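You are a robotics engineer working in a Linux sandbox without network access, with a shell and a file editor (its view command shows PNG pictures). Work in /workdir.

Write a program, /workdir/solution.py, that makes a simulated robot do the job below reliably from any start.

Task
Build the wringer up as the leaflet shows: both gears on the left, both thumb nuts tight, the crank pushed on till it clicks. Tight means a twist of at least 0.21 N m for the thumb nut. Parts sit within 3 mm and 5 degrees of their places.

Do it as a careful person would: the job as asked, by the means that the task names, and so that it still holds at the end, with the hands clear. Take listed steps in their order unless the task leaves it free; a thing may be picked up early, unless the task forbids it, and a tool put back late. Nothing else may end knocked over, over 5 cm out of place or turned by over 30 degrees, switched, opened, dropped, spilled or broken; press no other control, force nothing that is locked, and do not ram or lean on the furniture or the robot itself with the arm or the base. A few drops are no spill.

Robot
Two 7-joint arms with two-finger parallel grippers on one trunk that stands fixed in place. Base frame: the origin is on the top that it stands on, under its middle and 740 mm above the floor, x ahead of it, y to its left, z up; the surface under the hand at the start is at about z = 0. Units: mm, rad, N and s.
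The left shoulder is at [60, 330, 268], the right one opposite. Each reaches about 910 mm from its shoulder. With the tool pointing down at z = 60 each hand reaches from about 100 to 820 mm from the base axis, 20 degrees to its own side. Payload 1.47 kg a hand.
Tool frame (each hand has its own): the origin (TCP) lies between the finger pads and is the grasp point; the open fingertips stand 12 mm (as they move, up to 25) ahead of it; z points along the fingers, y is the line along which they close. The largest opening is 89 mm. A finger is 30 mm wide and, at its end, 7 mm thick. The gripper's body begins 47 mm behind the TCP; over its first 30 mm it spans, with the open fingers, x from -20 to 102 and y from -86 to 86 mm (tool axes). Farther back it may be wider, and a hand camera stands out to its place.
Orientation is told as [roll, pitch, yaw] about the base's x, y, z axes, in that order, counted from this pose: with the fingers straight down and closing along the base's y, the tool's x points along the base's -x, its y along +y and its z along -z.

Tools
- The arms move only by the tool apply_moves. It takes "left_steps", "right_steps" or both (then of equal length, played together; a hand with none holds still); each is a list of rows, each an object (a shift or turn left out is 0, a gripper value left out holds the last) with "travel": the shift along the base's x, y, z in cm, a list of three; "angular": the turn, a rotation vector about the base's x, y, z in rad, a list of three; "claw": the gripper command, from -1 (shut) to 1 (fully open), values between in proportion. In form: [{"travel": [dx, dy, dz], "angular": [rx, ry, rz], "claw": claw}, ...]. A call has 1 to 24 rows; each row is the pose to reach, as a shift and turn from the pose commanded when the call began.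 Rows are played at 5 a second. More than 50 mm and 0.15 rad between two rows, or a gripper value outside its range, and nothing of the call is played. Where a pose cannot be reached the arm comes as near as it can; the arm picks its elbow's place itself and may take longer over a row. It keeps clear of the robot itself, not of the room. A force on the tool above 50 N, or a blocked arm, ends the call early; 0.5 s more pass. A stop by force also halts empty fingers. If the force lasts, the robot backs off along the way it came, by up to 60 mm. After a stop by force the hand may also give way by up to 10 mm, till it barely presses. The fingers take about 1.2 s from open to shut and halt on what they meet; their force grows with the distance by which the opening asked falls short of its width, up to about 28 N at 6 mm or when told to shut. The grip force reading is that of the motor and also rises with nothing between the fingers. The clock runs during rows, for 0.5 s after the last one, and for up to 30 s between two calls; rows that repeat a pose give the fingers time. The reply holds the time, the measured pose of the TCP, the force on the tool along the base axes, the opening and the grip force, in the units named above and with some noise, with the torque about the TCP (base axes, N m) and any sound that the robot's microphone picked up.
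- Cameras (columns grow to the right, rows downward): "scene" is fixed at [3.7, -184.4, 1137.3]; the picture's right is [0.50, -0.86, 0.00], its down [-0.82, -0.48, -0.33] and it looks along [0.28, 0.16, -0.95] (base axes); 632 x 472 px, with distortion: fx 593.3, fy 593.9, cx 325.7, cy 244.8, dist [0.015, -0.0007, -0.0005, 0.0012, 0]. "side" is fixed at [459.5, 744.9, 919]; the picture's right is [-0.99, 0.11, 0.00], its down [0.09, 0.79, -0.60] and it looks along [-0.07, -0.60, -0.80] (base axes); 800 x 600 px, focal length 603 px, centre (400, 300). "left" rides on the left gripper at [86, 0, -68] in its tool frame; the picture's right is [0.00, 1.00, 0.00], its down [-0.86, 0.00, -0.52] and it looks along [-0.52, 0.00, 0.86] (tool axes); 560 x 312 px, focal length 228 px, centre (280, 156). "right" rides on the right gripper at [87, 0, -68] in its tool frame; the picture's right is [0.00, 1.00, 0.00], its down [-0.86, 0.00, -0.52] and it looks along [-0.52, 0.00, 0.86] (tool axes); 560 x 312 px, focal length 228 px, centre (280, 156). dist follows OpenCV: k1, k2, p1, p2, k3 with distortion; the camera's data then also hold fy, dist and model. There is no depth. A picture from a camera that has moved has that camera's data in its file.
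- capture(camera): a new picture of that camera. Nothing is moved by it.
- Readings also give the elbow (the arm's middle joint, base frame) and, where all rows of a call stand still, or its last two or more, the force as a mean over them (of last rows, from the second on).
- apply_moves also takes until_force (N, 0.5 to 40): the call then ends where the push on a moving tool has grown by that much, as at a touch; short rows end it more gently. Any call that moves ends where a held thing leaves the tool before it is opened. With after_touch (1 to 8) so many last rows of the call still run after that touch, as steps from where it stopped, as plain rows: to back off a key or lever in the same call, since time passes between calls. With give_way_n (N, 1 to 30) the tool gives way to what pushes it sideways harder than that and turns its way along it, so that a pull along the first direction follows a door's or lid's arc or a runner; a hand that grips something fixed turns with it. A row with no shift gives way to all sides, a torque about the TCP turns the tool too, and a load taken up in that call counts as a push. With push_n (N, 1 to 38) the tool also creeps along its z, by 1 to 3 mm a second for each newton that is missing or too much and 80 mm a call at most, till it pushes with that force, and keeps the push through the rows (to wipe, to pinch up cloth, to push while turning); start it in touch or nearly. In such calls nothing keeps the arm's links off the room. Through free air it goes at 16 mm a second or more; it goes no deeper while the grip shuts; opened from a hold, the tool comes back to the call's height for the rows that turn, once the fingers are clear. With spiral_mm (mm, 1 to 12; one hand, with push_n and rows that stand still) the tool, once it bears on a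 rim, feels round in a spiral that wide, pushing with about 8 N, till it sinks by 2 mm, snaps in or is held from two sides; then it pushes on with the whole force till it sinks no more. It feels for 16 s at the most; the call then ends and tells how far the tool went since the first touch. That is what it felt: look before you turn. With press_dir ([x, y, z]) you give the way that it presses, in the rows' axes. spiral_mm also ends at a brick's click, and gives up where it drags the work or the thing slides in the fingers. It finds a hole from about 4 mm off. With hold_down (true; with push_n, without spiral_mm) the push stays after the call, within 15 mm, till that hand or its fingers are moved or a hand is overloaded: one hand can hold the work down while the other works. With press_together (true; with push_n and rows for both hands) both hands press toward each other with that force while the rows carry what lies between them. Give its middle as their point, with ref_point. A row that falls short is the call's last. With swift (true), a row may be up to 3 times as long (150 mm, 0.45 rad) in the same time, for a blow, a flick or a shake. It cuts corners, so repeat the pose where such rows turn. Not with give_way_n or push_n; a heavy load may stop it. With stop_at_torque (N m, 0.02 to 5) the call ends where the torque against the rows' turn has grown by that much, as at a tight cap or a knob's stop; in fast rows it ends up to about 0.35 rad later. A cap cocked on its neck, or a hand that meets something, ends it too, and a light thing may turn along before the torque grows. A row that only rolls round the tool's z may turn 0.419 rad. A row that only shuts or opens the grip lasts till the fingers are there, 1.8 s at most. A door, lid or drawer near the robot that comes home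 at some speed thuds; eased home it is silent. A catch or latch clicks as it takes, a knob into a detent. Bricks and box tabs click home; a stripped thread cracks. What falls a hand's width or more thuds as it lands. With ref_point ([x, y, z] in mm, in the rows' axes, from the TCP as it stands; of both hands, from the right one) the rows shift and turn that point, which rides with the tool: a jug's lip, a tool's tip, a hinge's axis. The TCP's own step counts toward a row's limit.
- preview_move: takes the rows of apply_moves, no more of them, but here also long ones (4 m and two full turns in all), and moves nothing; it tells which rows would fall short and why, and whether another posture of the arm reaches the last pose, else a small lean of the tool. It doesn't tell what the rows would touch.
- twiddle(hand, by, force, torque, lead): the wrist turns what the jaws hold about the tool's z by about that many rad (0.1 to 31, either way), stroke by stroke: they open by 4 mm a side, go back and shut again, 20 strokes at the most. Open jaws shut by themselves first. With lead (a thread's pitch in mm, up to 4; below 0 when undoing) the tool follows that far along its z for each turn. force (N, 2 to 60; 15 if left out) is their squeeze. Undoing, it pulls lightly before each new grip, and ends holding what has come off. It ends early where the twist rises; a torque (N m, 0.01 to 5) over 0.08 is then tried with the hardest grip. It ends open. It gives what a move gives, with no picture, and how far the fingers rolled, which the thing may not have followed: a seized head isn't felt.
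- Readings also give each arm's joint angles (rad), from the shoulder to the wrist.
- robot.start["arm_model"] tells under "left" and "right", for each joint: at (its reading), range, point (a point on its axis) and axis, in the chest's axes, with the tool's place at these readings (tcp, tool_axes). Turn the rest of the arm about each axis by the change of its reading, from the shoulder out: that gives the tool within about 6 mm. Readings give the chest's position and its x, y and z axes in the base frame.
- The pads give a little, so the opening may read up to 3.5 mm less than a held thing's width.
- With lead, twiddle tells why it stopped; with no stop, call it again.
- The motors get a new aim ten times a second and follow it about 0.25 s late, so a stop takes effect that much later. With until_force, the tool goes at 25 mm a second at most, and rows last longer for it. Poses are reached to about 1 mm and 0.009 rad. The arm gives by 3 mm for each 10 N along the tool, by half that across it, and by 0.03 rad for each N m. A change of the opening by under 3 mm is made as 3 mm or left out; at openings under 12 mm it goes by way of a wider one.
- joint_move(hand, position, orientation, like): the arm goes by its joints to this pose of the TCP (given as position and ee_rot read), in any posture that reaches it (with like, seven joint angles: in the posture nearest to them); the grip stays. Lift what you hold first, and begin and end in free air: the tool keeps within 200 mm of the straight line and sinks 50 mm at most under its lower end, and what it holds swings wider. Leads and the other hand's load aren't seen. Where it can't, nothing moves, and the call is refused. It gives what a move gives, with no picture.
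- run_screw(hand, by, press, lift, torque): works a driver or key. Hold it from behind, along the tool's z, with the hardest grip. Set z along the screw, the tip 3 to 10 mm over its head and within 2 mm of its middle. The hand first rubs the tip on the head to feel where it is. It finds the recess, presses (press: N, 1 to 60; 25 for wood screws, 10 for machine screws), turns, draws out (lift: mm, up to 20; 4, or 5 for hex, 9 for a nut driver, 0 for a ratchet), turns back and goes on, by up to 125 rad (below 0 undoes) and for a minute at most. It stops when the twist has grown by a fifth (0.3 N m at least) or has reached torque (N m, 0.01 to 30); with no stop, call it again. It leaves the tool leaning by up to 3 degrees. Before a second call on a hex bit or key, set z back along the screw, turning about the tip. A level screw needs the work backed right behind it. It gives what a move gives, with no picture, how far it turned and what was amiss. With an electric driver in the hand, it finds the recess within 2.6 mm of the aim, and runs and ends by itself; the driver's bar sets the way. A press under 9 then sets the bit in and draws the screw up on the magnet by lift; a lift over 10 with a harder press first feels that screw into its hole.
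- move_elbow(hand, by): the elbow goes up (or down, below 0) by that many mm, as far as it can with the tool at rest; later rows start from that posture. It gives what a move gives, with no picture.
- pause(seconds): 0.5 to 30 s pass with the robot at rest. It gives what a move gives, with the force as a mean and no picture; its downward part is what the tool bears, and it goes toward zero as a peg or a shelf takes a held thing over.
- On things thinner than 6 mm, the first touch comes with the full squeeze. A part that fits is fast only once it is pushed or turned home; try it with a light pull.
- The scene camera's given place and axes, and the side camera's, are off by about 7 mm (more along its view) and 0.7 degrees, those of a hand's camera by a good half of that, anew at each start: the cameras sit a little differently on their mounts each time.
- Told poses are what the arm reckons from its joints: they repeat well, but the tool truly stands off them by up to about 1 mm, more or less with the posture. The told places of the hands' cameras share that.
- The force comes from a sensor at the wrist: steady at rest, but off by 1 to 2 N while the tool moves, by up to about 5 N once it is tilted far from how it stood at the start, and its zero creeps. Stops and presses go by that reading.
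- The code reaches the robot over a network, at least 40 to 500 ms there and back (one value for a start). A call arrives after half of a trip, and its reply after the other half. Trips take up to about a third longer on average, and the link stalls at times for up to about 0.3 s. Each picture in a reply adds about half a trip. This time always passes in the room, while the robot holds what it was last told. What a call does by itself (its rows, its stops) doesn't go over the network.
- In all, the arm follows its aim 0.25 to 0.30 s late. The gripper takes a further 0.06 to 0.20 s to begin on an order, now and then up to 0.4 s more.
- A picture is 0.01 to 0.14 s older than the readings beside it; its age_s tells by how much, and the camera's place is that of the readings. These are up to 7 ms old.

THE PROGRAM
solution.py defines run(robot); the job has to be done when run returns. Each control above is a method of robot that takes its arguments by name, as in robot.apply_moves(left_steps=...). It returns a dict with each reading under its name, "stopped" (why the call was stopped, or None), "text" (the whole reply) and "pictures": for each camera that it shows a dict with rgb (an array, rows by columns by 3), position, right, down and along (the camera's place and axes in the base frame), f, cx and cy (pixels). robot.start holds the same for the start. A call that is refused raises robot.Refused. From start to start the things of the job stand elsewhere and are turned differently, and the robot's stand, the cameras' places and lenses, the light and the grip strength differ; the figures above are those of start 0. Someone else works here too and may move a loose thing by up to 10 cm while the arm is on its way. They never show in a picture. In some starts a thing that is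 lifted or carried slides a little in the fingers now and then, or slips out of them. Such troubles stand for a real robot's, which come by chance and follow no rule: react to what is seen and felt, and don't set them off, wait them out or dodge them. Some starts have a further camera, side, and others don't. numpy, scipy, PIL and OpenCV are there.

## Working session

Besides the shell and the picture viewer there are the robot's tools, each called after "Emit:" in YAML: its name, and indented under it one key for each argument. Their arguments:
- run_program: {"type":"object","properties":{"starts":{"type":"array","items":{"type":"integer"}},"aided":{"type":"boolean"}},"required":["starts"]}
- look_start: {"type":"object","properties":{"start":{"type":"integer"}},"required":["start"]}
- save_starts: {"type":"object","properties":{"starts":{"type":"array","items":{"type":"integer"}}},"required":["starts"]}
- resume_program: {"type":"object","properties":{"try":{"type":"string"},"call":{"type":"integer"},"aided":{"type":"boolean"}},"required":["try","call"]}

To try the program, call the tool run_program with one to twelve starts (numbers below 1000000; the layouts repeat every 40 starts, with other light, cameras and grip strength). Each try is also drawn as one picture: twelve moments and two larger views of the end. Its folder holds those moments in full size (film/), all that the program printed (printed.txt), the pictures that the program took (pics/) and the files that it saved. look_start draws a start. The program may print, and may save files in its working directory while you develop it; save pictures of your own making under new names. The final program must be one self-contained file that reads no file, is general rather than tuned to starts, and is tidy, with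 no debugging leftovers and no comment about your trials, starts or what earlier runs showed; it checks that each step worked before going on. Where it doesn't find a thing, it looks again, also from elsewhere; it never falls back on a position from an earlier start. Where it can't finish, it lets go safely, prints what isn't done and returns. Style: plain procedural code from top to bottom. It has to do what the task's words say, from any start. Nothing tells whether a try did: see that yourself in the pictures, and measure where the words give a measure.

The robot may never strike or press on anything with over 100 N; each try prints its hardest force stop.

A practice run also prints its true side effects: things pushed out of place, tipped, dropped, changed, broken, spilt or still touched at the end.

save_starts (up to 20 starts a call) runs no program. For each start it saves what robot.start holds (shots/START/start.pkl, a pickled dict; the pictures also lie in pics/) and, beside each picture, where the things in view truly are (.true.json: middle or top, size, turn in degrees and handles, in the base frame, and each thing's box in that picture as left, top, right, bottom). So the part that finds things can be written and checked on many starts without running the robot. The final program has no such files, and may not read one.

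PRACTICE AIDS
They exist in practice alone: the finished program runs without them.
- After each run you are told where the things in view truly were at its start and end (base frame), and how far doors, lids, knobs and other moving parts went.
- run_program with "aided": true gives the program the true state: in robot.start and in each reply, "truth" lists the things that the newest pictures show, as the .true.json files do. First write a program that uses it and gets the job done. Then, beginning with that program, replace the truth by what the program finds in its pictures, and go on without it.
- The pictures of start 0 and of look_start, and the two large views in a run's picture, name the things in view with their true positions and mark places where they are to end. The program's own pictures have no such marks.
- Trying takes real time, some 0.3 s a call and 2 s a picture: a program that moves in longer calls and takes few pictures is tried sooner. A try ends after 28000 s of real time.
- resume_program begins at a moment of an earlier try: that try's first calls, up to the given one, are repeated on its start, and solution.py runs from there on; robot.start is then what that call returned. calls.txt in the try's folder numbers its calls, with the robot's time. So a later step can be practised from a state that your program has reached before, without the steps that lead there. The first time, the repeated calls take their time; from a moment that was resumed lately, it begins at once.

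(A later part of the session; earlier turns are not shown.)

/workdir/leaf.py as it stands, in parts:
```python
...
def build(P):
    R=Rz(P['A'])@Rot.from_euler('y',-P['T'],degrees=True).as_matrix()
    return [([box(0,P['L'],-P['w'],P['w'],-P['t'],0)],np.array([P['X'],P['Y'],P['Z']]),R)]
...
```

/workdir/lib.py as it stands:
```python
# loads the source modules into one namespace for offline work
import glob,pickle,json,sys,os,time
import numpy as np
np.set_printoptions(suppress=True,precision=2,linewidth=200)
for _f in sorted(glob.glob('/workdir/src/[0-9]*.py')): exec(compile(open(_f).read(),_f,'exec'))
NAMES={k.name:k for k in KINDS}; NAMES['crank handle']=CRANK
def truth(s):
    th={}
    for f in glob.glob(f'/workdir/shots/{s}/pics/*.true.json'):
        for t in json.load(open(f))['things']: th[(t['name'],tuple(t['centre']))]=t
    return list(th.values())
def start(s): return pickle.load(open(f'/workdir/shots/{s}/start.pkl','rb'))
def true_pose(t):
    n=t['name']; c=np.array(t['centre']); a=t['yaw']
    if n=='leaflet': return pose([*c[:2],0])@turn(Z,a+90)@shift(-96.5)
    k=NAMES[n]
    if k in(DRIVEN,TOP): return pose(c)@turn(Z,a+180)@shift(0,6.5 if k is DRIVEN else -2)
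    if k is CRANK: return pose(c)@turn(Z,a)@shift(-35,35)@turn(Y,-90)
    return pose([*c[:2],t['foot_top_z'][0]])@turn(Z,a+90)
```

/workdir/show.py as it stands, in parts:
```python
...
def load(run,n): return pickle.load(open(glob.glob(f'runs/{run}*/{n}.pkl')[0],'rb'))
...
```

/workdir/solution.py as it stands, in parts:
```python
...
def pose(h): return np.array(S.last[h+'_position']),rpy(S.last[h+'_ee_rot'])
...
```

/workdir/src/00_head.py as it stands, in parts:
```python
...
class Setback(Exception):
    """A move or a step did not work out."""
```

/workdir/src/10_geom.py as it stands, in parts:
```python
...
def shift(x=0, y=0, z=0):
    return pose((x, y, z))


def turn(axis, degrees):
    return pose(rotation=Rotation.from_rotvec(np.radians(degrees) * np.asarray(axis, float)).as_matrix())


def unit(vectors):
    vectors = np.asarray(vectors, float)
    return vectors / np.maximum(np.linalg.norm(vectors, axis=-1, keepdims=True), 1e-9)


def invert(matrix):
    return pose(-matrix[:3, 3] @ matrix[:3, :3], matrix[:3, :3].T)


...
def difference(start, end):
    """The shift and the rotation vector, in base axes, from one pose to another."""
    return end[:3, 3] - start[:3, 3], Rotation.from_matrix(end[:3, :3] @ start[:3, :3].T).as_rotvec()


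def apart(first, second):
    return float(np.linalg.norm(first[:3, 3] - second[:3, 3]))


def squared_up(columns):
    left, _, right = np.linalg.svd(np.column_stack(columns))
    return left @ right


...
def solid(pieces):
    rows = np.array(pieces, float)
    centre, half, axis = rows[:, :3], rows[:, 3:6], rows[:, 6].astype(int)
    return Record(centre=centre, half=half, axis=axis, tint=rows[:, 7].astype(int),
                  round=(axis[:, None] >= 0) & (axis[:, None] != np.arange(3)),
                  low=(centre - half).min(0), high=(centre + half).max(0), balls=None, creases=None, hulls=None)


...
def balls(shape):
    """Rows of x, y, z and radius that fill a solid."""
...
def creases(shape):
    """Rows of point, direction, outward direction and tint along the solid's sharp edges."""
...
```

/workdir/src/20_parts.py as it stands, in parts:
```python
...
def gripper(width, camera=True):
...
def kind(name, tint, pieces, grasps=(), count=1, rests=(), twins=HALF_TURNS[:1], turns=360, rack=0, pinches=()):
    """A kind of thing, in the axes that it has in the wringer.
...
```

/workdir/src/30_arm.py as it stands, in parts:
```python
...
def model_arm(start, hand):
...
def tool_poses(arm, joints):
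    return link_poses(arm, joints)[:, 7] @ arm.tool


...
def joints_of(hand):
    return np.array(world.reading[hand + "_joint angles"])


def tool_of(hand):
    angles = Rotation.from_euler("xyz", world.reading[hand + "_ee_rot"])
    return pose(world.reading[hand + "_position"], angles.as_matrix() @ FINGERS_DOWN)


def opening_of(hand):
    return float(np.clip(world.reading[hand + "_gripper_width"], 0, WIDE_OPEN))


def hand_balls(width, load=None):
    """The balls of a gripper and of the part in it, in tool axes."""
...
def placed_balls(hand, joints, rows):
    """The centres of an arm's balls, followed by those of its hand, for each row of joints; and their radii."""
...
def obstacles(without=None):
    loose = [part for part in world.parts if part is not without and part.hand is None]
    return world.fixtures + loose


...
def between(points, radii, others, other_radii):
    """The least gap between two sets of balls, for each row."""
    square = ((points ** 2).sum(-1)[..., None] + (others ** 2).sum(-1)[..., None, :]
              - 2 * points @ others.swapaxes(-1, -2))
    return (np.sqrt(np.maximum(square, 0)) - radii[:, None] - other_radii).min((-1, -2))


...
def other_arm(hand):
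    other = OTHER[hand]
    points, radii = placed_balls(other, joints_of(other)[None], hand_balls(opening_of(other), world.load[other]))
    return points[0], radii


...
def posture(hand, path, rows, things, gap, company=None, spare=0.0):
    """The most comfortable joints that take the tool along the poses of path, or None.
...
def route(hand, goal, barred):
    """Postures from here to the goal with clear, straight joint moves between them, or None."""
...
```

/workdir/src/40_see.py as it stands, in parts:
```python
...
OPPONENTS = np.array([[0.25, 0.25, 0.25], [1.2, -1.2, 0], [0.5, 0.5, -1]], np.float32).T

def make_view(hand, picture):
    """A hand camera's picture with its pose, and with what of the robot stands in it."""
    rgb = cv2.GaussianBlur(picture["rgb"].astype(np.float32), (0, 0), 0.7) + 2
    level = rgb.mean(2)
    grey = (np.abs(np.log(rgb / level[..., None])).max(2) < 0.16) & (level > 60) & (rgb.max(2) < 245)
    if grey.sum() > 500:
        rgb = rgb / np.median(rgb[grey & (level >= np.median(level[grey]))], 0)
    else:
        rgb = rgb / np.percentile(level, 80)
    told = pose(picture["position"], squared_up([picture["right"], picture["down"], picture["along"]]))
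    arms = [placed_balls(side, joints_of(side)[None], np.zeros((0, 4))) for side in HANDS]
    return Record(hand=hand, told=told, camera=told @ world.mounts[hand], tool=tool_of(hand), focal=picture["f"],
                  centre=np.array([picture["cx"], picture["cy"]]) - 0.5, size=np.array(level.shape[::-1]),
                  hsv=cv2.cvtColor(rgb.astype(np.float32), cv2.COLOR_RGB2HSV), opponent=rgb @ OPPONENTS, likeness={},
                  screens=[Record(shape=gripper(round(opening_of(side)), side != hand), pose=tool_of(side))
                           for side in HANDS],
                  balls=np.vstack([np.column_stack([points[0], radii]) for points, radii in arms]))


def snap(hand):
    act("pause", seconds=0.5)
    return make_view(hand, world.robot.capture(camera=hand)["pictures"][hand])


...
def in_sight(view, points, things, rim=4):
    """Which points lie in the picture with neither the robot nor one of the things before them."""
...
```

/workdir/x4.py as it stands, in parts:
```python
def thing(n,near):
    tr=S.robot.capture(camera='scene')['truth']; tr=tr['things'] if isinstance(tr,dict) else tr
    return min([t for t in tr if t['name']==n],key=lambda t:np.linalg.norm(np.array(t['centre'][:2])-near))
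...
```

View /workdir/v/a.png

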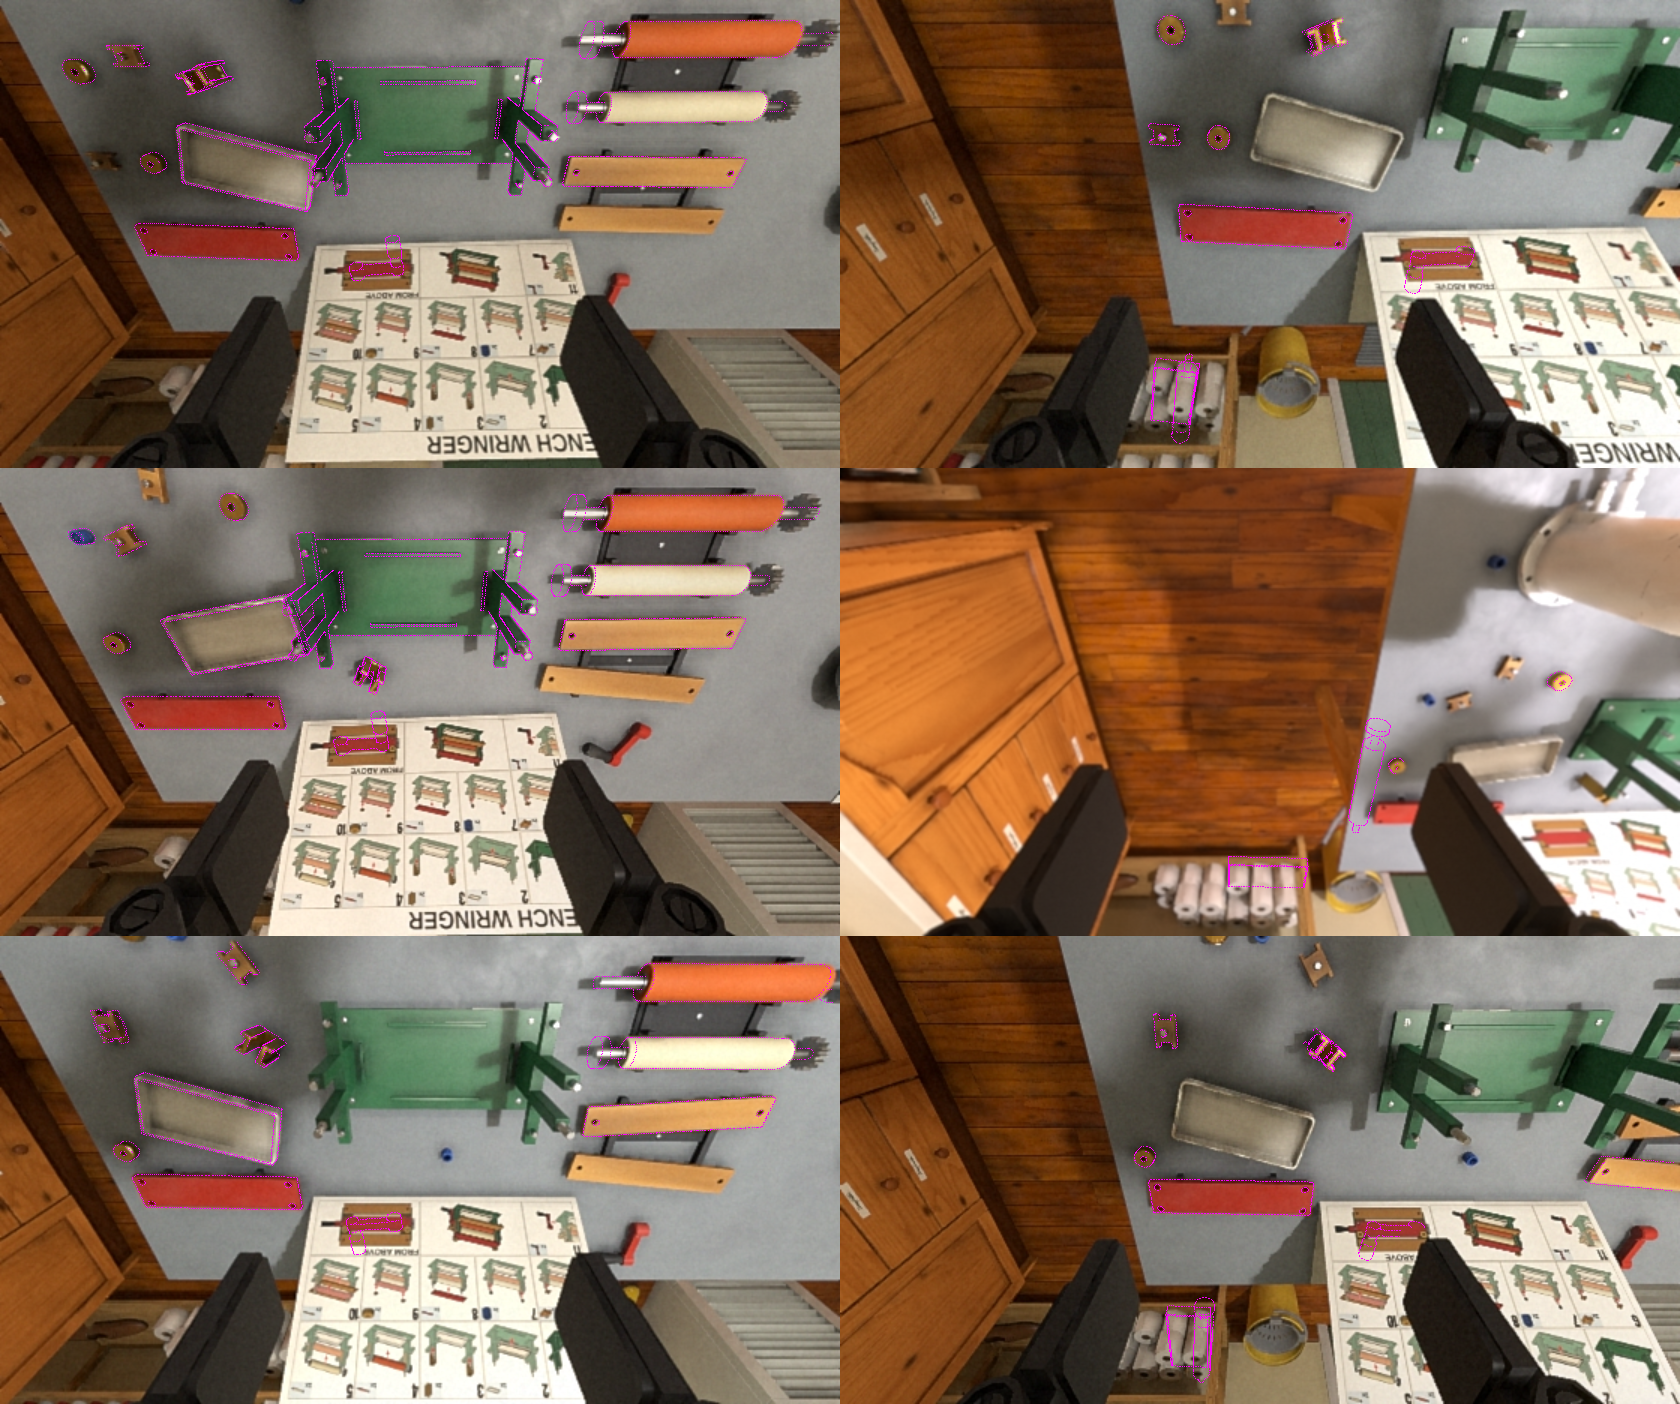

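```bash
cd /workdir && cat > src/35_move.py <<'EOF'
# ---------------------------------------------------------------- moving

def act(control, **arguments):
    """Calls a control of the robot, and notices when a carried part is gone."""
    world.reading = getattr(world.robot, control)(**arguments)
    for hand, part in world.load.items():
        if part is not None and opening_of(hand) < part.width - 6:
            part.pose, part.hand, part.sure, world.load[hand] = tool_of(hand) @ part.grip, None, False, None
            raise Setback(f"the {part.kind.name} left the {hand} hand")
    return world.reading


def glide(hand, target, step=25.0, guard=None, **options):
    """Moves the tool in a straight line; tells whether it arrived without a stop."""
    if guard:
        options["until_force"] = guard
    while True:
        travel, spin = difference(tool_of(hand), target)
        count = int(max(np.linalg.norm(travel) / step, np.linalg.norm(spin) / 0.08)) + 1
        rows = [{"travel": (travel * index / count / 10).tolist(), "angular": (spin * index / count).tolist()}
                for index in range(1, min(count, 24) + 1)]
        expected = pose(travel * len(rows) / count + tool_of(hand)[:3, 3])
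        if act("apply_moves", **{hand + "_steps": rows}, **options)["stopped"] or apart(tool_of(hand), expected) > 6:
            return False
        if count <= 24:
            return True


def settle(hand, target, within=0.3):
    """Trims the tool's pose till the readings agree with the target."""
    for _ in range(4):
        travel, spin = difference(tool_of(hand), target)
        if np.linalg.norm(travel) < within and np.linalg.norm(spin) < within / 150:
            break
        if not glide(hand, target, 10, guard=8):
            return False
    return True


def set_opening(hand, width):
    claw = float(np.clip(2 * width / WIDE_OPEN - 1, -1, 1))
    act("apply_moves", **{hand + "_steps": [{"claw": claw}] * 2})


def go(plan):
    """Brings a hand by its joints to the start of a planned track, with the other arm out of the way."""
    hand, barred = plan.hand, []
    if between(*placed_balls(hand, plan.track, plan.rows), *other_arm(hand)).min() < 30:
        park(OTHER[hand])
    for attempt in range(6):
        if np.abs(joints_of(hand) - plan.track[0]).max() < 0.02:
            return
        stops = route(hand, plan.track[0], barred)
        if stops is None:
            if attempt == 1 and plan is not world.parking[hand]:
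                park(OTHER[hand])
            continue
        for joints, tool in zip(stops, tool_poses(world.arms[hand], stops)):
            angles = Rotation.from_matrix(tool[:3, :3] @ FINGERS_DOWN).as_euler("xyz")
            try:
                reply = act("joint_move", hand=hand, position=tool[:3, 3].tolist(), orientation=angles.tolist(),
                            like=joints.tolist())
            except world.robot.Refused:
                barred.append(joints)
                break
            if reply["stopped"]:
                raise Setback(f"the {hand} arm was stopped on its way: {reply['stopped']}")
        else:
            return
    raise Setback(f"no clear way for the {hand} arm")


def park(hand):
    go(world.parking[hand])


def plan_parking(hand):
    shoulder = world.arms[hand].shoulder
    side = np.sign(shoulder[1])
    tool = pose(shoulder + [190, side * 240, 130], FINGERS_DOWN)
    plans = [posture(hand, [tool @ turn(Z, angle)], hand_balls(WIDE_OPEN), [], TRANSIT_GAP) for angle in (90, -90, 180)]
    return min(filter(None, plans), key=lambda plan: plan.cost)


def camera_pose(target, reach, heading, dip, roll=0):
    """A camera that looks at the target from a distance, along a heading and so many degrees downward."""
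    level = pose(rotation=np.column_stack([-Y, -Z, X]))
    return pose(target) @ turn(Z, heading) @ turn(Y, dip) @ level @ turn(Z, roll) @ shift(z=-reach)


def aim(hand, camera, company=None):
    """A plan that puts a hand's camera at this pose, or None."""
    tool = camera @ invert(world.lenses[hand] @ world.mounts[hand])
    return posture(hand, [tool], hand_balls(WIDE_OPEN), obstacles(), TRANSIT_GAP, company)


def view_from(plan):
    go(plan)
    if opening_of(plan.hand) < WIDE_OPEN - 4:
        set_opening(plan.hand, WIDE_OPEN)
    return snap(plan.hand)


def wake_up(robot):
    start = robot.start
    world.robot, world.reading, world.dice = robot, start, np.random.default_rng(0)
    world.arms = {hand: model_arm(start, hand) for hand in HANDS}
    world.mounts, world.load = {hand: np.eye(4) for hand in HANDS}, dict.fromkeys(HANDS)
    world.lenses = {hand: invert(tool_of(hand)) @ told_camera(start["pictures"][hand]) for hand in HANDS}
    world.parts, world.fixtures = [], [Record(shape=MAST, pose=np.eye(4))]
    world.parking = {hand: plan_parking(hand) for hand in HANDS}


EOF
python3 - <<'EOF'
s=open('/workdir/src/40_see.py').read()
s=s.replace('''    told = pose(picture["position"], squared_up([picture["right"], picture["down"], picture["along"]]))
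''','''    told = told_camera(picture)
''').replace('''def make_view(''','''def told_camera(picture):
    return pose(picture["position"], squared_up([picture["right"], picture["down"], picture["along"]]))


def make_view(''')
open('/workdir/src/40_see.py','w').write(s)
EOF
cat > build.sh <<'EOF'
#!/bin/bash
# usage: build.sh [extra files...]  -> solution.py
cd /workdir; cat src/[0-9]*.py "$@" > solution.py; python3 -m py_compile solution.py && wc -l solution.py
EOF
chmod +x build.sh
cat > c1.py <<'EOF'
import pickle,time
def run(robot):
    wake_up(robot); data=[]; T={}
    def note(r):
        for t in r.get('truth') or []: T[t['name'],tuple(np.round(np.array(t['centre'])/30))]=t
    note(robot.start)
    def shot(tag,plan):
        t0=world.reading['time']
        try: go(plan)
        except Setback as e: print(tag,e); return
        r0=world.reading; act('pause',seconds=.5); r=robot.capture(camera=plan.hand); note(r)
        L=invert(tool_of(plan.hand))@told_camera(r['pictures'][plan.hand])
        print(tag,plan.hand,round(world.reading['time']-t0,1),np.abs(joints_of(plan.hand)-plan.track[0]).max().round(3),(np.array(r0[plan.hand+'_position'])-world.reading[plan.hand+'_position']).round(1),L[:3,3].round(1))
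        data.append((tag,plan.hand,r['pictures'][plan.hand],{k:v for k,v in world.reading.items() if k!='pictures'},r.get('truth')))
    cover=Record(shape=solid([box(150,900,-900,900,0,270,WHITE)]),pose=np.eye(4)); world.fixtures.append(cover)
    for h in HANDS: park(h)
    for h,s in zip(HANDS,(1,-1)):
        for x,y in((200,560),(460,500),(460,170),(220,140)):
            plans=[aim(h,camera_pose((x,s*y,0),450,a,88)) for a in(0,180,90,-90)]
            plan=next((p for p in plans if p),None)
            if plan: shot('survey',plan)
            else: print('no plan',h,x,y)
        park(h)
    pickle.dump((data,robot.start['arm_model'],list(T.values())),open('data.pkl','wb'))
EOF
cat > t_plan0.py <<'EOF'
from lib import *
st=start(0); t0=time.time(); wake_up(Record(start=st)); print(time.time()-t0,{h:world.parking[h].track for h in HANDS})
cover=Record(shape=solid([box(150,900,-900,900,0,270,WHITE)]),pose=np.eye(4)); world.fixtures.append(cover)
for h,s in zip(HANDS,(1,-1)):
    t0=time.time(); print(route(h,world.parking[h].track[0],[]),time.time()-t0)
    for x,y in((200,560),(460,500),(460,170),(220,140)):
        for a in(0,180,90,-90):
            t0=time.time(); p=aim(h,camera_pose((x,s*y,0),450,a,88)); print(h,x,y,a,p and (p.track[0],round(p.cost,2)),round(time.time()-t0,3))
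print(len(balls(gripper(89))),[len(balls(k.shape)) for k in KINDS],[len(creases(k.shape)) for k in KINDS+(FRAME,)])
EOF
python3 t_plan0.py
```

```text
0.04455399513244629 {'left': array([[-0.9 , -0.54, -0.  ,  2.05, -0.  ,  1.63,  0.67]]), 'right': array([[-0.9 , -0.54, -0.  ,  2.05, -0.  ,  1.63,  0.67]])}
[[ 0.13 -0.46  0.07  1.84 -0.2   1.58 -0.9 ]
 [-0.9  -0.54 -0.    2.05 -0.    1.63  0.67]] 0.5661799907684326
left 200 560 0 None 0.015
left 200 560 180 None 0.019
left 200 560 90 None 0.012
left 200 560 -90 None 0.016
left 460 500 0 (array([-0.12, -0.76, -0.38,  2.51, -0.01,  0.82, -0.46]), np.float64(0.29)) 0.007
left 460 500 180 None 0.016
left 460 500 90 (array([ 0.02, -0.27, -0.  ,  2.08, -0.59,  1.38,  1.72]), np.float64(0.41)) 0.011
left 460 500 -90 None 0.017
left 460 170 0 (array([ 0.15, -0.77,  0.33,  2.53, -0.02,  0.83,  0.46]), np.float64(0.27)) 0.006
left 460 170 180 (array([ 0.19,  0.61,  0.13,  0.85,  0.12,  2.23, -2.78]), np.float64(0.65)) 0.015
left 460 170 90 (array([ 0.73,  0.19, -0.  ,  1.5 , -0.43,  1.83,  2.27]), np.float64(0.47)) 0.012
left 460 170 -90 (array([-0.04, -0.26, -0.  ,  2.07,  0.59,  1.4 , -1.74]), np.float64(0.41)) 0.013
left 220 140 0 (array([ 0.68, -1.3 ,  0.5 ,  2.6 ,  0.03,  1.43,  0.92]), np.float64(0.47)) 0.006
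left 220 140 180 (array([ 0.49, -0.25,  0.  ,  1.97,  0.28,  1.93, -2.63]), np.float64(0.42)) 0.011
left 220 140 90 (array([ 1.05, -0.2 ,  0.12,  1.92, -0.21,  1.95,  2.71]), np.float64(0.54)) 0.013
left 220 140 -90 (array([ 0.01, -1.15, -0.  ,  2.61,  0.58,  1.66, -1.5 ]), np.float64(0.38)) 0.007
[[-0.9  -0.54 -0.    2.05 -0.    1.63  0.67]] 0.22220087051391602
right 200 560 0 None 0.014
right 200 560 180 None 0.019
right 200 560 90 None 0.017
right 200 560 -90 None 0.013
right 460 500 0 (array([-0.11, -0.75, -0.38,  2.51, -0.01,  0.82, -0.46]), np.float64(0.29)) 0.007
right 460 500 180 None 0.017
right 460 500 90 None 0.016
right 460 500 -90 (array([ 0.02, -0.27, -0.  ,  2.08, -0.59,  1.38,  1.72]), np.float64(0.41)) 0.01
right 460 170 0 (array([ 0.15, -0.76,  0.33,  2.52, -0.02,  0.82,  0.46]), np.float64(0.27)) 0.005
right 460 170 180 (array([ 0.18,  0.61,  0.14,  0.86,  0.12,  2.23, -2.78]), np.float64(0.65)) 0.014
right 460 170 90 (array([-0.04, -0.26, -0.  ,  2.07,  0.59,  1.4 , -1.74]), np.float64(0.41)) 0.011
right 460 170 -90 (array([ 0.73,  0.19,  0.  ,  1.5 , -0.44,  1.83,  2.27]), np.float64(0.47)) 0.012
right 220 140 0 (array([ 0.68, -1.3 ,  0.5 ,  2.6 ,  0.03,  1.42,  0.92]), np.float64(0.47)) 0.006
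right 220 140 180 (array([ 0.48, -0.25,  0.  ,  1.98,  0.28,  1.93, -2.63]), np.float64(0.42)) 0.01
right 220 140 90 (array([ 0.01, -1.16, -0.  ,  2.61,  0.58,  1.66, -1.5 ]), np.float64(0.38)) 0.006
right 220 140 -90 (array([ 1.05, -0.21,  0.12,  1.93, -0.21,  1.95,  2.71]), np.float64(0.54)) 0.016
186 [671, 144, 64, 62, 35, 2, 280, 9, 210, 28] [1464, 772, 411, 411, 320, 138, 1236, 182, 1056, 524, 4592]
```

```bash
cd /workdir && python3 - <<'EOF'
s=open('/workdir/src/40_see.py').read()
old=s[s.index('def make_view('):s.index('def snap(')]
new='''def outlook(hand, joints=None):
    """Where a hand's camera is, now or at other joints, and what of the robot stands before it."""
    stance = {side: joints_of(side) for side in HANDS}
    tools, widths = {side: tool_of(side) for side in HANDS}, {side: opening_of(side) for side in HANDS}
    if joints is not None:
        stance[hand], tools[hand], widths[hand] = joints, tool_poses(world.arms[hand], joints[None])[0], WIDE_OPEN
    arms = [placed_balls(side, stance[side][None], np.zeros((0, 4))) for side in HANDS]
    picture = world.robot.start["pictures"][hand]
    return Record(hand=hand, tool=tools[hand], camera=tools[hand] @ world.lenses[hand] @ world.mounts[hand],
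                  focal=picture["f"], centre=np.array([picture["cx"], picture["cy"]]) - 0.5,
                  size=np.array(picture["rgb"].shape[1::-1]),
                  screens=[Record(shape=gripper(round(widths[side]), side != hand), pose=tools[side])
                           for side in HANDS],
                  balls=np.vstack([np.column_stack([points[0], radii]) for points, radii in arms]))


def make_view(hand, picture):
    """The outlook with its picture, whose colours are set against the table's grey."""
    rgb = cv2.GaussianBlur(picture["rgb"].astype(np.float32), (0, 0), 0.7) + 2
    level = rgb.mean(2)
    grey = (np.abs(np.log(rgb / level[..., None])).max(2) < 0.16) & (level > 60) & (rgb.max(2) < 245)
    if grey.sum() > 500:
        rgb = rgb / np.median(rgb[grey & (level >= np.median(level[grey]))], 0)
    else:
        rgb = rgb / np.percentile(level, 80)
    view = outlook(hand)
    view.camera = told_camera(picture) @ world.mounts[hand]
    view.hsv, view.opponent, view.likeness = cv2.cvtColor(np.float32(rgb), cv2.COLOR_RGB2HSV), rgb @ OPPONENTS, {}
    return view


'''
s=s.replace(old,new)
s+='''def plan_look(hands, target, reach, span, without=None, turned_from=None):
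    """A plan for a steep, clear view of the ground within span of the target, or None.

    With turned_from, the camera stands well aside of that one.
    """
    ground = target + span * np.array([X, Y, -X, -Y, 0 * X])
    things = [thing for thing in obstacles(without) if thing.shape.high[2] > 60]
    plans = []
    for farther, dip in ((1, 85), (1, 68), (1.3, 85), (1, 52), (1.3, 64), (1.6, 75), (1.4, 45)):
        for hand, heading, roll in itertools.product(hands, range(0, 360, 45), (0, 180) if dip < 80 else (0,)):
            camera = camera_pose(target, reach * farther, heading, dip, roll)
            if turned_from is not None and unit(turned_from[:3, 3] - target) @ -camera[:3, 2] > 0.88:
                continue
            plan = aim(hand, camera)
            if plan:
                view = outlook(hand, plan.track[0])
                view.screens, view.balls = view.screens[HANDS.index(hand):][:1], view.balls
                plan.hidden = 1 - in_sight(view, ground, things).mean()
                plan.cost += (0.15 * np.abs(plan.track[0] - joints_of(hand)).max() + 4 * plan.hidden
                              + (85 - dip) / 40 + farther)
                plans.append(plan)
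        if any(plan.hidden == 0 for plan in plans):
            break
    return min(plans, key=lambda plan: plan.cost, default=None)


'''
open('/workdir/src/40_see.py','w').write(s)
EOF
cat > c1.py <<'EOF'
import pickle,time
NAMES={k.name:k for k in KINDS}; NAMES['crank handle']=CRANK
def true_pose(t):
    n=t['name']; c=np.array(t['centre']); a=t['yaw']
    if n=='leaflet': return pose([*c[:2],0])@turn(Z,a+90)@shift(-96.5)
    k=NAMES[n]
    if k in(DRIVEN,TOP): return pose(c)@turn(Z,a+180)@shift(0,6.5 if k is DRIVEN else -2)
    if k is CRANK: return pose(c)@turn(Z,a)@shift(-35,35)@turn(Y,-90)
    return pose([*c[:2],t['foot_top_z'][0]])@turn(Z,a+90)
def run(robot):
    wake_up(robot); data=[]; T={}
    def note(r):
        for t in r.get('truth') or []:
            if t['name'] in NAMES or t['name']=='leaflet': T[t['name'],tuple(np.round(np.array(t['centre'])/30))]=t
    note(robot.start)
    def shot(tag,plan):
        t0=world.reading['time']
        if plan is None: print(tag,'no plan'); return
        try: go(plan)
        except Setback as e: print(tag,e); return
        r0=world.reading; act('pause',seconds=.5); r=robot.capture(camera=plan.hand); note(r)
        L=invert(tool_of(plan.hand))@told_camera(r['pictures'][plan.hand])
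        log.append(str((tag,plan.hand,round(world.reading['time']-t0,1),np.abs(joints_of(plan.hand)-plan.track[0]).max().round(3),(np.array(r0[plan.hand+'_position'])-world.reading[plan.hand+'_position']).round(1),L[:3,3].round(1))))
        data.append((tag,plan.hand,r['pictures'][plan.hand],{k:v for k,v in world.reading.items() if k!='pictures'},r.get('truth')))
    log=[]
    cover=Record(shape=solid([box(220,900,-900,900,0,270,WHITE)]),pose=np.eye(4)); world.fixtures.append(cover)
    for h in HANDS: park(h)
    for h,s in zip(HANDS,(1,-1)):
        for x,y in((190,580),(470,520),(470,170),(200,130)):
            shot('survey',plan_look([h],np.array([x,s*y,0.]),450,60,without=None) if 0 else min(filter(None,[aim(h,camera_pose((x,s*y,0),d,a,e,r)) for d,e in((450,85),(520,70)) for a in range(0,360,45) for r in(0,180)]),key=lambda p:p.cost+(1+tool_poses(world.arms[h],p.track)[0,2,2])*0+0.15*np.abs(p.track[0]-joints_of(h)).max()))
        park(h)
    world.fixtures.pop()
    th=list(T.values()); lf=next(t for t in th if t['name']=='leaflet'); dr=next(t for t in th if t['name']=='driven roller')
    world.fixtures+=[Record(shape=LEAFLET_STAND,pose=true_pose(lf)),Record(shape=solid([box(-110,110,-160,160,0,185,GREEN)]),pose=shift(dr['centre'][0]+90,dr['centre'][1]-312))]
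    c=np.array([dr['centre'][0]+90,dr['centre'][1]-312,80])
    for h in HANDS:
        plans=[p for p in(aim(h,camera_pose(c,d,a,e,r)) for d,e in((290,55),(300,85),(380,45)) for a in range(0,360,45) for r in(0,180)) if p]
        R=[tool_poses(world.arms[h],p.track)[0] for p in plans]; ch=[int(np.argmin([p.cost for p in plans]))]
        while len(ch)<5: ch.append(int(np.argmax([min(np.linalg.norm(difference(r,R[j])[1]) for j in ch)-.5*p.cost for r,p in zip(R,plans)])))
        for j in ch: shot('frame',plans[j])
        park(h)
    world.fixtures[-1].shape=FRAME.shape
    for t in sorted(th,key=lambda t:t['centre'][1]):
        if t['name']=='leaflet': continue
        big=max(t['size'])>100
        shot(t['name'],plan_look(HANDS,np.array(t['centre']),270 if big else 200,25))
    pickle.dump((data,robot.start['arm_model'],th),open('data.pkl','wb')); open('log.txt','w').write('\n'.join(log)); print(world.reading['time'])
EOF
./build.sh c1.py
```

```text
1041 solution.py
```

Emit:
run_program:
  starts: [3,10,27,12]
  aided: true

```text
start 3: the program ran to its end; ended at 227 s after 132 calls; force stops 0; side effects: none; picture: runs/008_start3/film.png
truly, at the start (base frame, mm): drip pan middle [373.0, -430.0, 10.0], turned -97.0 degrees; bearing fork middle [69.0, -455.0, 25.0], turned -177.0 degrees; bearing fork middle [231.0, -345.0, 25.0], turned 114.0 degrees; driven roller middle [199.0, 211.0, 30.0], turned -180.0 degrees; top roller middle [273.0, 219.0, 30.0], turned -180.0 degrees; pressure block middle [193.0, -399.0, 11.0], turned -164.0 degrees; pressure block middle [379.0, -267.0, 11.0], turned 169.0 degrees; pressure spring middle [170.0, -109.0, 9.0], turned 48.0 degrees; pressure spring middle [193.0, -267.0, 9.0], turned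 90.0 degrees; top bar middle [480.0, -435.0, 17.0], turned -90.0 degrees; feed board middle [347.0, 234.0, 16.0], turned -94.0 degrees; feed board middle [437.0, 256.0, 16.0], turned -86.0 degrees; thumb nut middle [249.0, -408.0, 7.0], turned -163.0 degrees; thumb nut middle [177.0, -464.0, 7.0], turned 97.0 degrees; crank handle middle [575.0, 216.0, 12.0], turned -3.0 degrees; leaflet middle [592.0, -65.0, 133.0], turned -91.0 degrees
truly, at the end (base frame, mm): drip pan middle [373.0, -430.0, 10.0], turned -97.0 degrees; bearing fork middle [69.0, -455.0, 25.0], turned -177.0 degrees; bearing fork middle [231.0, -345.0, 25.0], turned 114.0 degrees; driven roller middle [199.0, 211.0, 30.0], turned -180.0 degrees; top roller middle [273.0, 219.0, 30.0], turned -180.0 degrees; pressure block middle [193.0, -399.0, 11.0], turned -164.0 degrees; pressure block middle [379.0, -267.0, 11.0], turned 169.0 degrees; pressure spring middle [170.0, -109.0, 9.0], turned 48.0 degrees; pressure spring middle [193.0, -267.0, 9.0], turned 90.0 degrees; top bar middle [480.0, -435.0, 17.0], turned -90.0 degrees; feed board middle [347.0, 234.0, 16.0], turned -94.0 degrees; feed board middle [437.0, 256.0, 16.0], turned -86.0 degrees; thumb nut middle [249.0, -408.0, 7.0], turned -163.0 degrees; thumb nut middle [177.0, -464.0, 7.0], turned 97.0 degrees; crank handle middle [575.0, 216.0, 12.0], turned -3.0 degrees; milk hopper middle [395.0, 595.0, 34.0], turned -90.0 degrees
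frame no clear way for the left arm
226.8

start 10: the program ran to its end; ended at 217 s after 123 calls; force stops 0; side effects: none; picture: runs/008_start10/film.png
truly, at the start (base frame, mm): drip pan middle [402.0, -302.0, 10.0], turned -80.0 degrees; bearing fork middle [458.0, -114.0, 25.0], turned 146.0 degrees; bearing fork middle [163.0, -83.0, 25.0], turned -36.0 degrees; driven roller middle [249.0, 261.0, 30.0], turned -180.0 degrees; top roller middle [323.0, 269.0, 30.0], turned -180.0 degrees; pressure block middle [219.0, -352.0, 11.0], turned 80.0 degrees; pressure block middle [279.0, -411.0, 11.0], turned 22.0 degrees; pressure spring middle [274.0, -462.0, 9.0], turned 9.0 degrees; pressure spring middle [67.0, -427.0, 9.0], turned -18.0 degrees; top bar middle [530.0, -385.0, 17.0], turned -90.0 degrees; feed board middle [397.0, 281.0, 16.0], turned -89.0 degrees; feed board middle [478.0, 266.0, 16.0], turned -95.0 degrees; thumb nut middle [242.0, -265.0, 7.0], turned -96.0 degrees; thumb nut middle [415.0, -485.0, 7.0], turned 118.0 degrees; crank handle middle [589.0, 292.0, 12.0], turned -25.0 degrees
truly, at the end (base frame, mm): drip pan middle [402.0, -302.0, 10.0], turned -80.0 degrees; bearing fork middle [458.0, -114.0, 25.0], turned 146.0 degrees; bearing fork middle [163.0, -83.0, 25.0], turned -36.0 degrees; driven roller middle [249.0, 261.0, 30.0], turned -180.0 degrees; top roller middle [323.0, 269.0, 30.0], turned -180.0 degrees; pressure block middle [219.0, -352.0, 11.0], turned 80.0 degrees; pressure block middle [279.0, -411.0, 11.0], turned 22.0 degrees; pressure spring middle [274.0, -462.0, 9.0], turned 9.0 degrees; pressure spring middle [67.0, -427.0, 9.0], turned -18.0 degrees; top bar middle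 [530.0, -385.0, 17.0], turned -90.0 degrees; feed board middle [397.0, 281.0, 16.0], turned -89.0 degrees; feed board middle [478.0, 266.0, 16.0], turned -95.0 degrees; thumb nut middle [242.0, -265.0, 7.0], turned -96.0 degrees; thumb nut middle [415.0, -485.0, 7.0], turned 118.0 degrees; crank handle middle [589.0, 292.0, 12.0], turned -25.0 degrees; leaflet middle [642.0, -23.0, 133.0], turned -88.0 degrees
pressure spring no clear way for the right arm
bearing fork no clear way for the left arm
bearing fork no clear way for the left arm
216.5

start 27: the program ran to its end; ended at 237 s after 145 calls; force stops 0; side effects: none; picture: runs/008_start27/film.png
truly, at the start (base frame, mm): drip pan middle [282.0, -102.0, 10.0], turned -178.0 degrees; bearing fork middle [124.0, 194.0, 25.0], turned 63.0 degrees; bearing fork middle [306.0, -312.0, 25.0], turned -3.0 degrees; driven roller middle [199.0, 411.0, 30.0], turned -180.0 degrees; top roller middle [273.0, 419.0, 30.0], turned -180.0 degrees; pressure block middle [167.0, -295.0, 11.0], turned -152.0 degrees; pressure block middle [190.0, -354.0, 11.0], turned 145.0 degrees; pressure spring middle [184.0, 16.0, 9.0], turned -39.0 degrees; pressure spring middle [69.0, -247.0, 9.0], turned 123.0 degrees; top bar middle [480.0, -235.0, 17.0], turned -90.0 degrees; feed board middle [330.0, 422.0, 14.0], turned -90.0 degrees; feed board middle [442.0, 432.0, 16.0], turned -85.0 degrees; thumb nut middle [352.0, -185.0, 7.0], turned -3.0 degrees; thumb nut middle [263.0, -262.0, 7.0], turned 104.0 degrees; crank handle middle [559.0, 462.0, 12.0], turned -18.0 degrees; leaflet middle [602.0, 157.0, 133.0], turned -91.0 degrees
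truly, at the end (base frame, mm): drip pan middle [282.0, -102.0, 10.0], turned -178.0 degrees; bearing fork middle [124.0, 194.0, 25.0], turned 63.0 degrees; bearing fork middle [306.0, -312.0, 25.0], turned -3.0 degrees; driven roller middle [199.0, 411.0, 30.0], turned -180.0 degrees; top roller middle [273.0, 419.0, 30.0], turned -180.0 degrees; pressure block middle [167.0, -295.0, 11.0], turned -152.0 degrees; pressure block middle [190.0, -354.0, 11.0], turned 145.0 degrees; pressure spring middle [184.0, 16.0, 9.0], turned -39.0 degrees; pressure spring middle [69.0, -247.0, 9.0], turned 123.0 degrees; top bar middle [480.0, -235.0, 17.0], turned -90.0 degrees; feed board middle [330.0, 422.0, 14.0], turned -90.0 degrees; feed board middle [442.0, 432.0, 16.0], turned -85.0 degrees; thumb nut middle [352.0, -185.0, 7.0], turned -3.0 degrees; thumb nut middle [263.0, -262.0, 7.0], turned 104.0 degrees; crank handle middle [559.0, 462.0, 12.0], turned -18.0 degrees; milk hopper middle [395.0, 795.0, 34.0], turned -90.0 degrees
frame no clear way for the right arm
pressure block no clear way for the left arm
pressure spring no clear way for the right arm
236.1

start 12: the program ran to its end; ended at 220 s after 132 calls; force stops 0; side effects: none; picture: runs/008_start12/film.png
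truly, at the start (base frame, mm): drip pan middle [415.0, -318.0, 10.0], turned -76.0 degrees; bearing fork middle [209.0, 64.0, 25.0], turned 27.0 degrees; bearing fork middle [435.0, -114.0, 25.0], turned 7.0 degrees; driven roller middle [249.0, 361.0, 30.0], turned -180.0 degrees; top roller middle [323.0, 369.0, 30.0], turned -180.0 degrees; pressure block middle [342.0, -181.0, 11.0], turned 58.0 degrees; pressure block middle [218.0, -291.0, 11.0], turned 144.0 degrees; pressure spring middle [627.0, -285.0, 9.0], turned -149.0 degrees; pressure spring middle [504.0, -107.0, 9.0], turned -87.0 degrees; top bar middle [532.0, -293.0, 17.0], turned -86.0 degrees; feed board middle [410.0, 376.0, 16.0], turned -90.0 degrees; feed board middle [482.0, 375.0, 16.0], turned -90.0 degrees; thumb nut middle [268.0, -304.0, 7.0], turned -84.0 degrees; thumb nut middle [117.0, -249.0, 7.0], turned 98.0 degrees; crank handle middle [570.0, 434.0, 12.0], turned -12.0 degrees; leaflet middle [640.0, 99.0, 133.0], turned -90.0 degrees
truly, at the end (base frame, mm): drip pan middle [415.0, -318.0, 10.0], turned -76.0 degrees; bearing fork middle [209.0, 64.0, 25.0], turned 27.0 degrees; bearing fork middle [435.0, -114.0, 25.0], turned 7.0 degrees; driven roller middle [249.0, 361.0, 30.0], turned -180.0 degrees; top roller middle [323.0, 369.0, 30.0], turned -180.0 degrees; pressure block middle [342.0, -181.0, 11.0], turned 58.0 degrees; pressure block middle [218.0, -291.0, 11.0], turned 144.0 degrees; pressure spring middle [627.0, -285.0, 9.0], turned -149.0 degrees; pressure spring middle [504.0, -107.0, 9.0], turned -87.0 degrees; top bar middle [532.0, -293.0, 17.0], turned -86.0 degrees; feed board middle [410.0, 376.0, 16.0], turned -90.0 degrees; feed board middle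 [482.0, 375.0, 16.0], turned -90.0 degrees; thumb nut middle [268.0, -304.0, 7.0], turned -84.0 degrees; thumb nut middle [117.0, -249.0, 7.0], turned 98.0 degrees; crank handle middle [570.0, 434.0, 12.0], turned -12.0 degrees; leaflet middle [640.0, 99.0, 133.0], turned -90.0 degrees
frame no clear way for the right arm
thumb nut no clear way for the left arm
219.7
```

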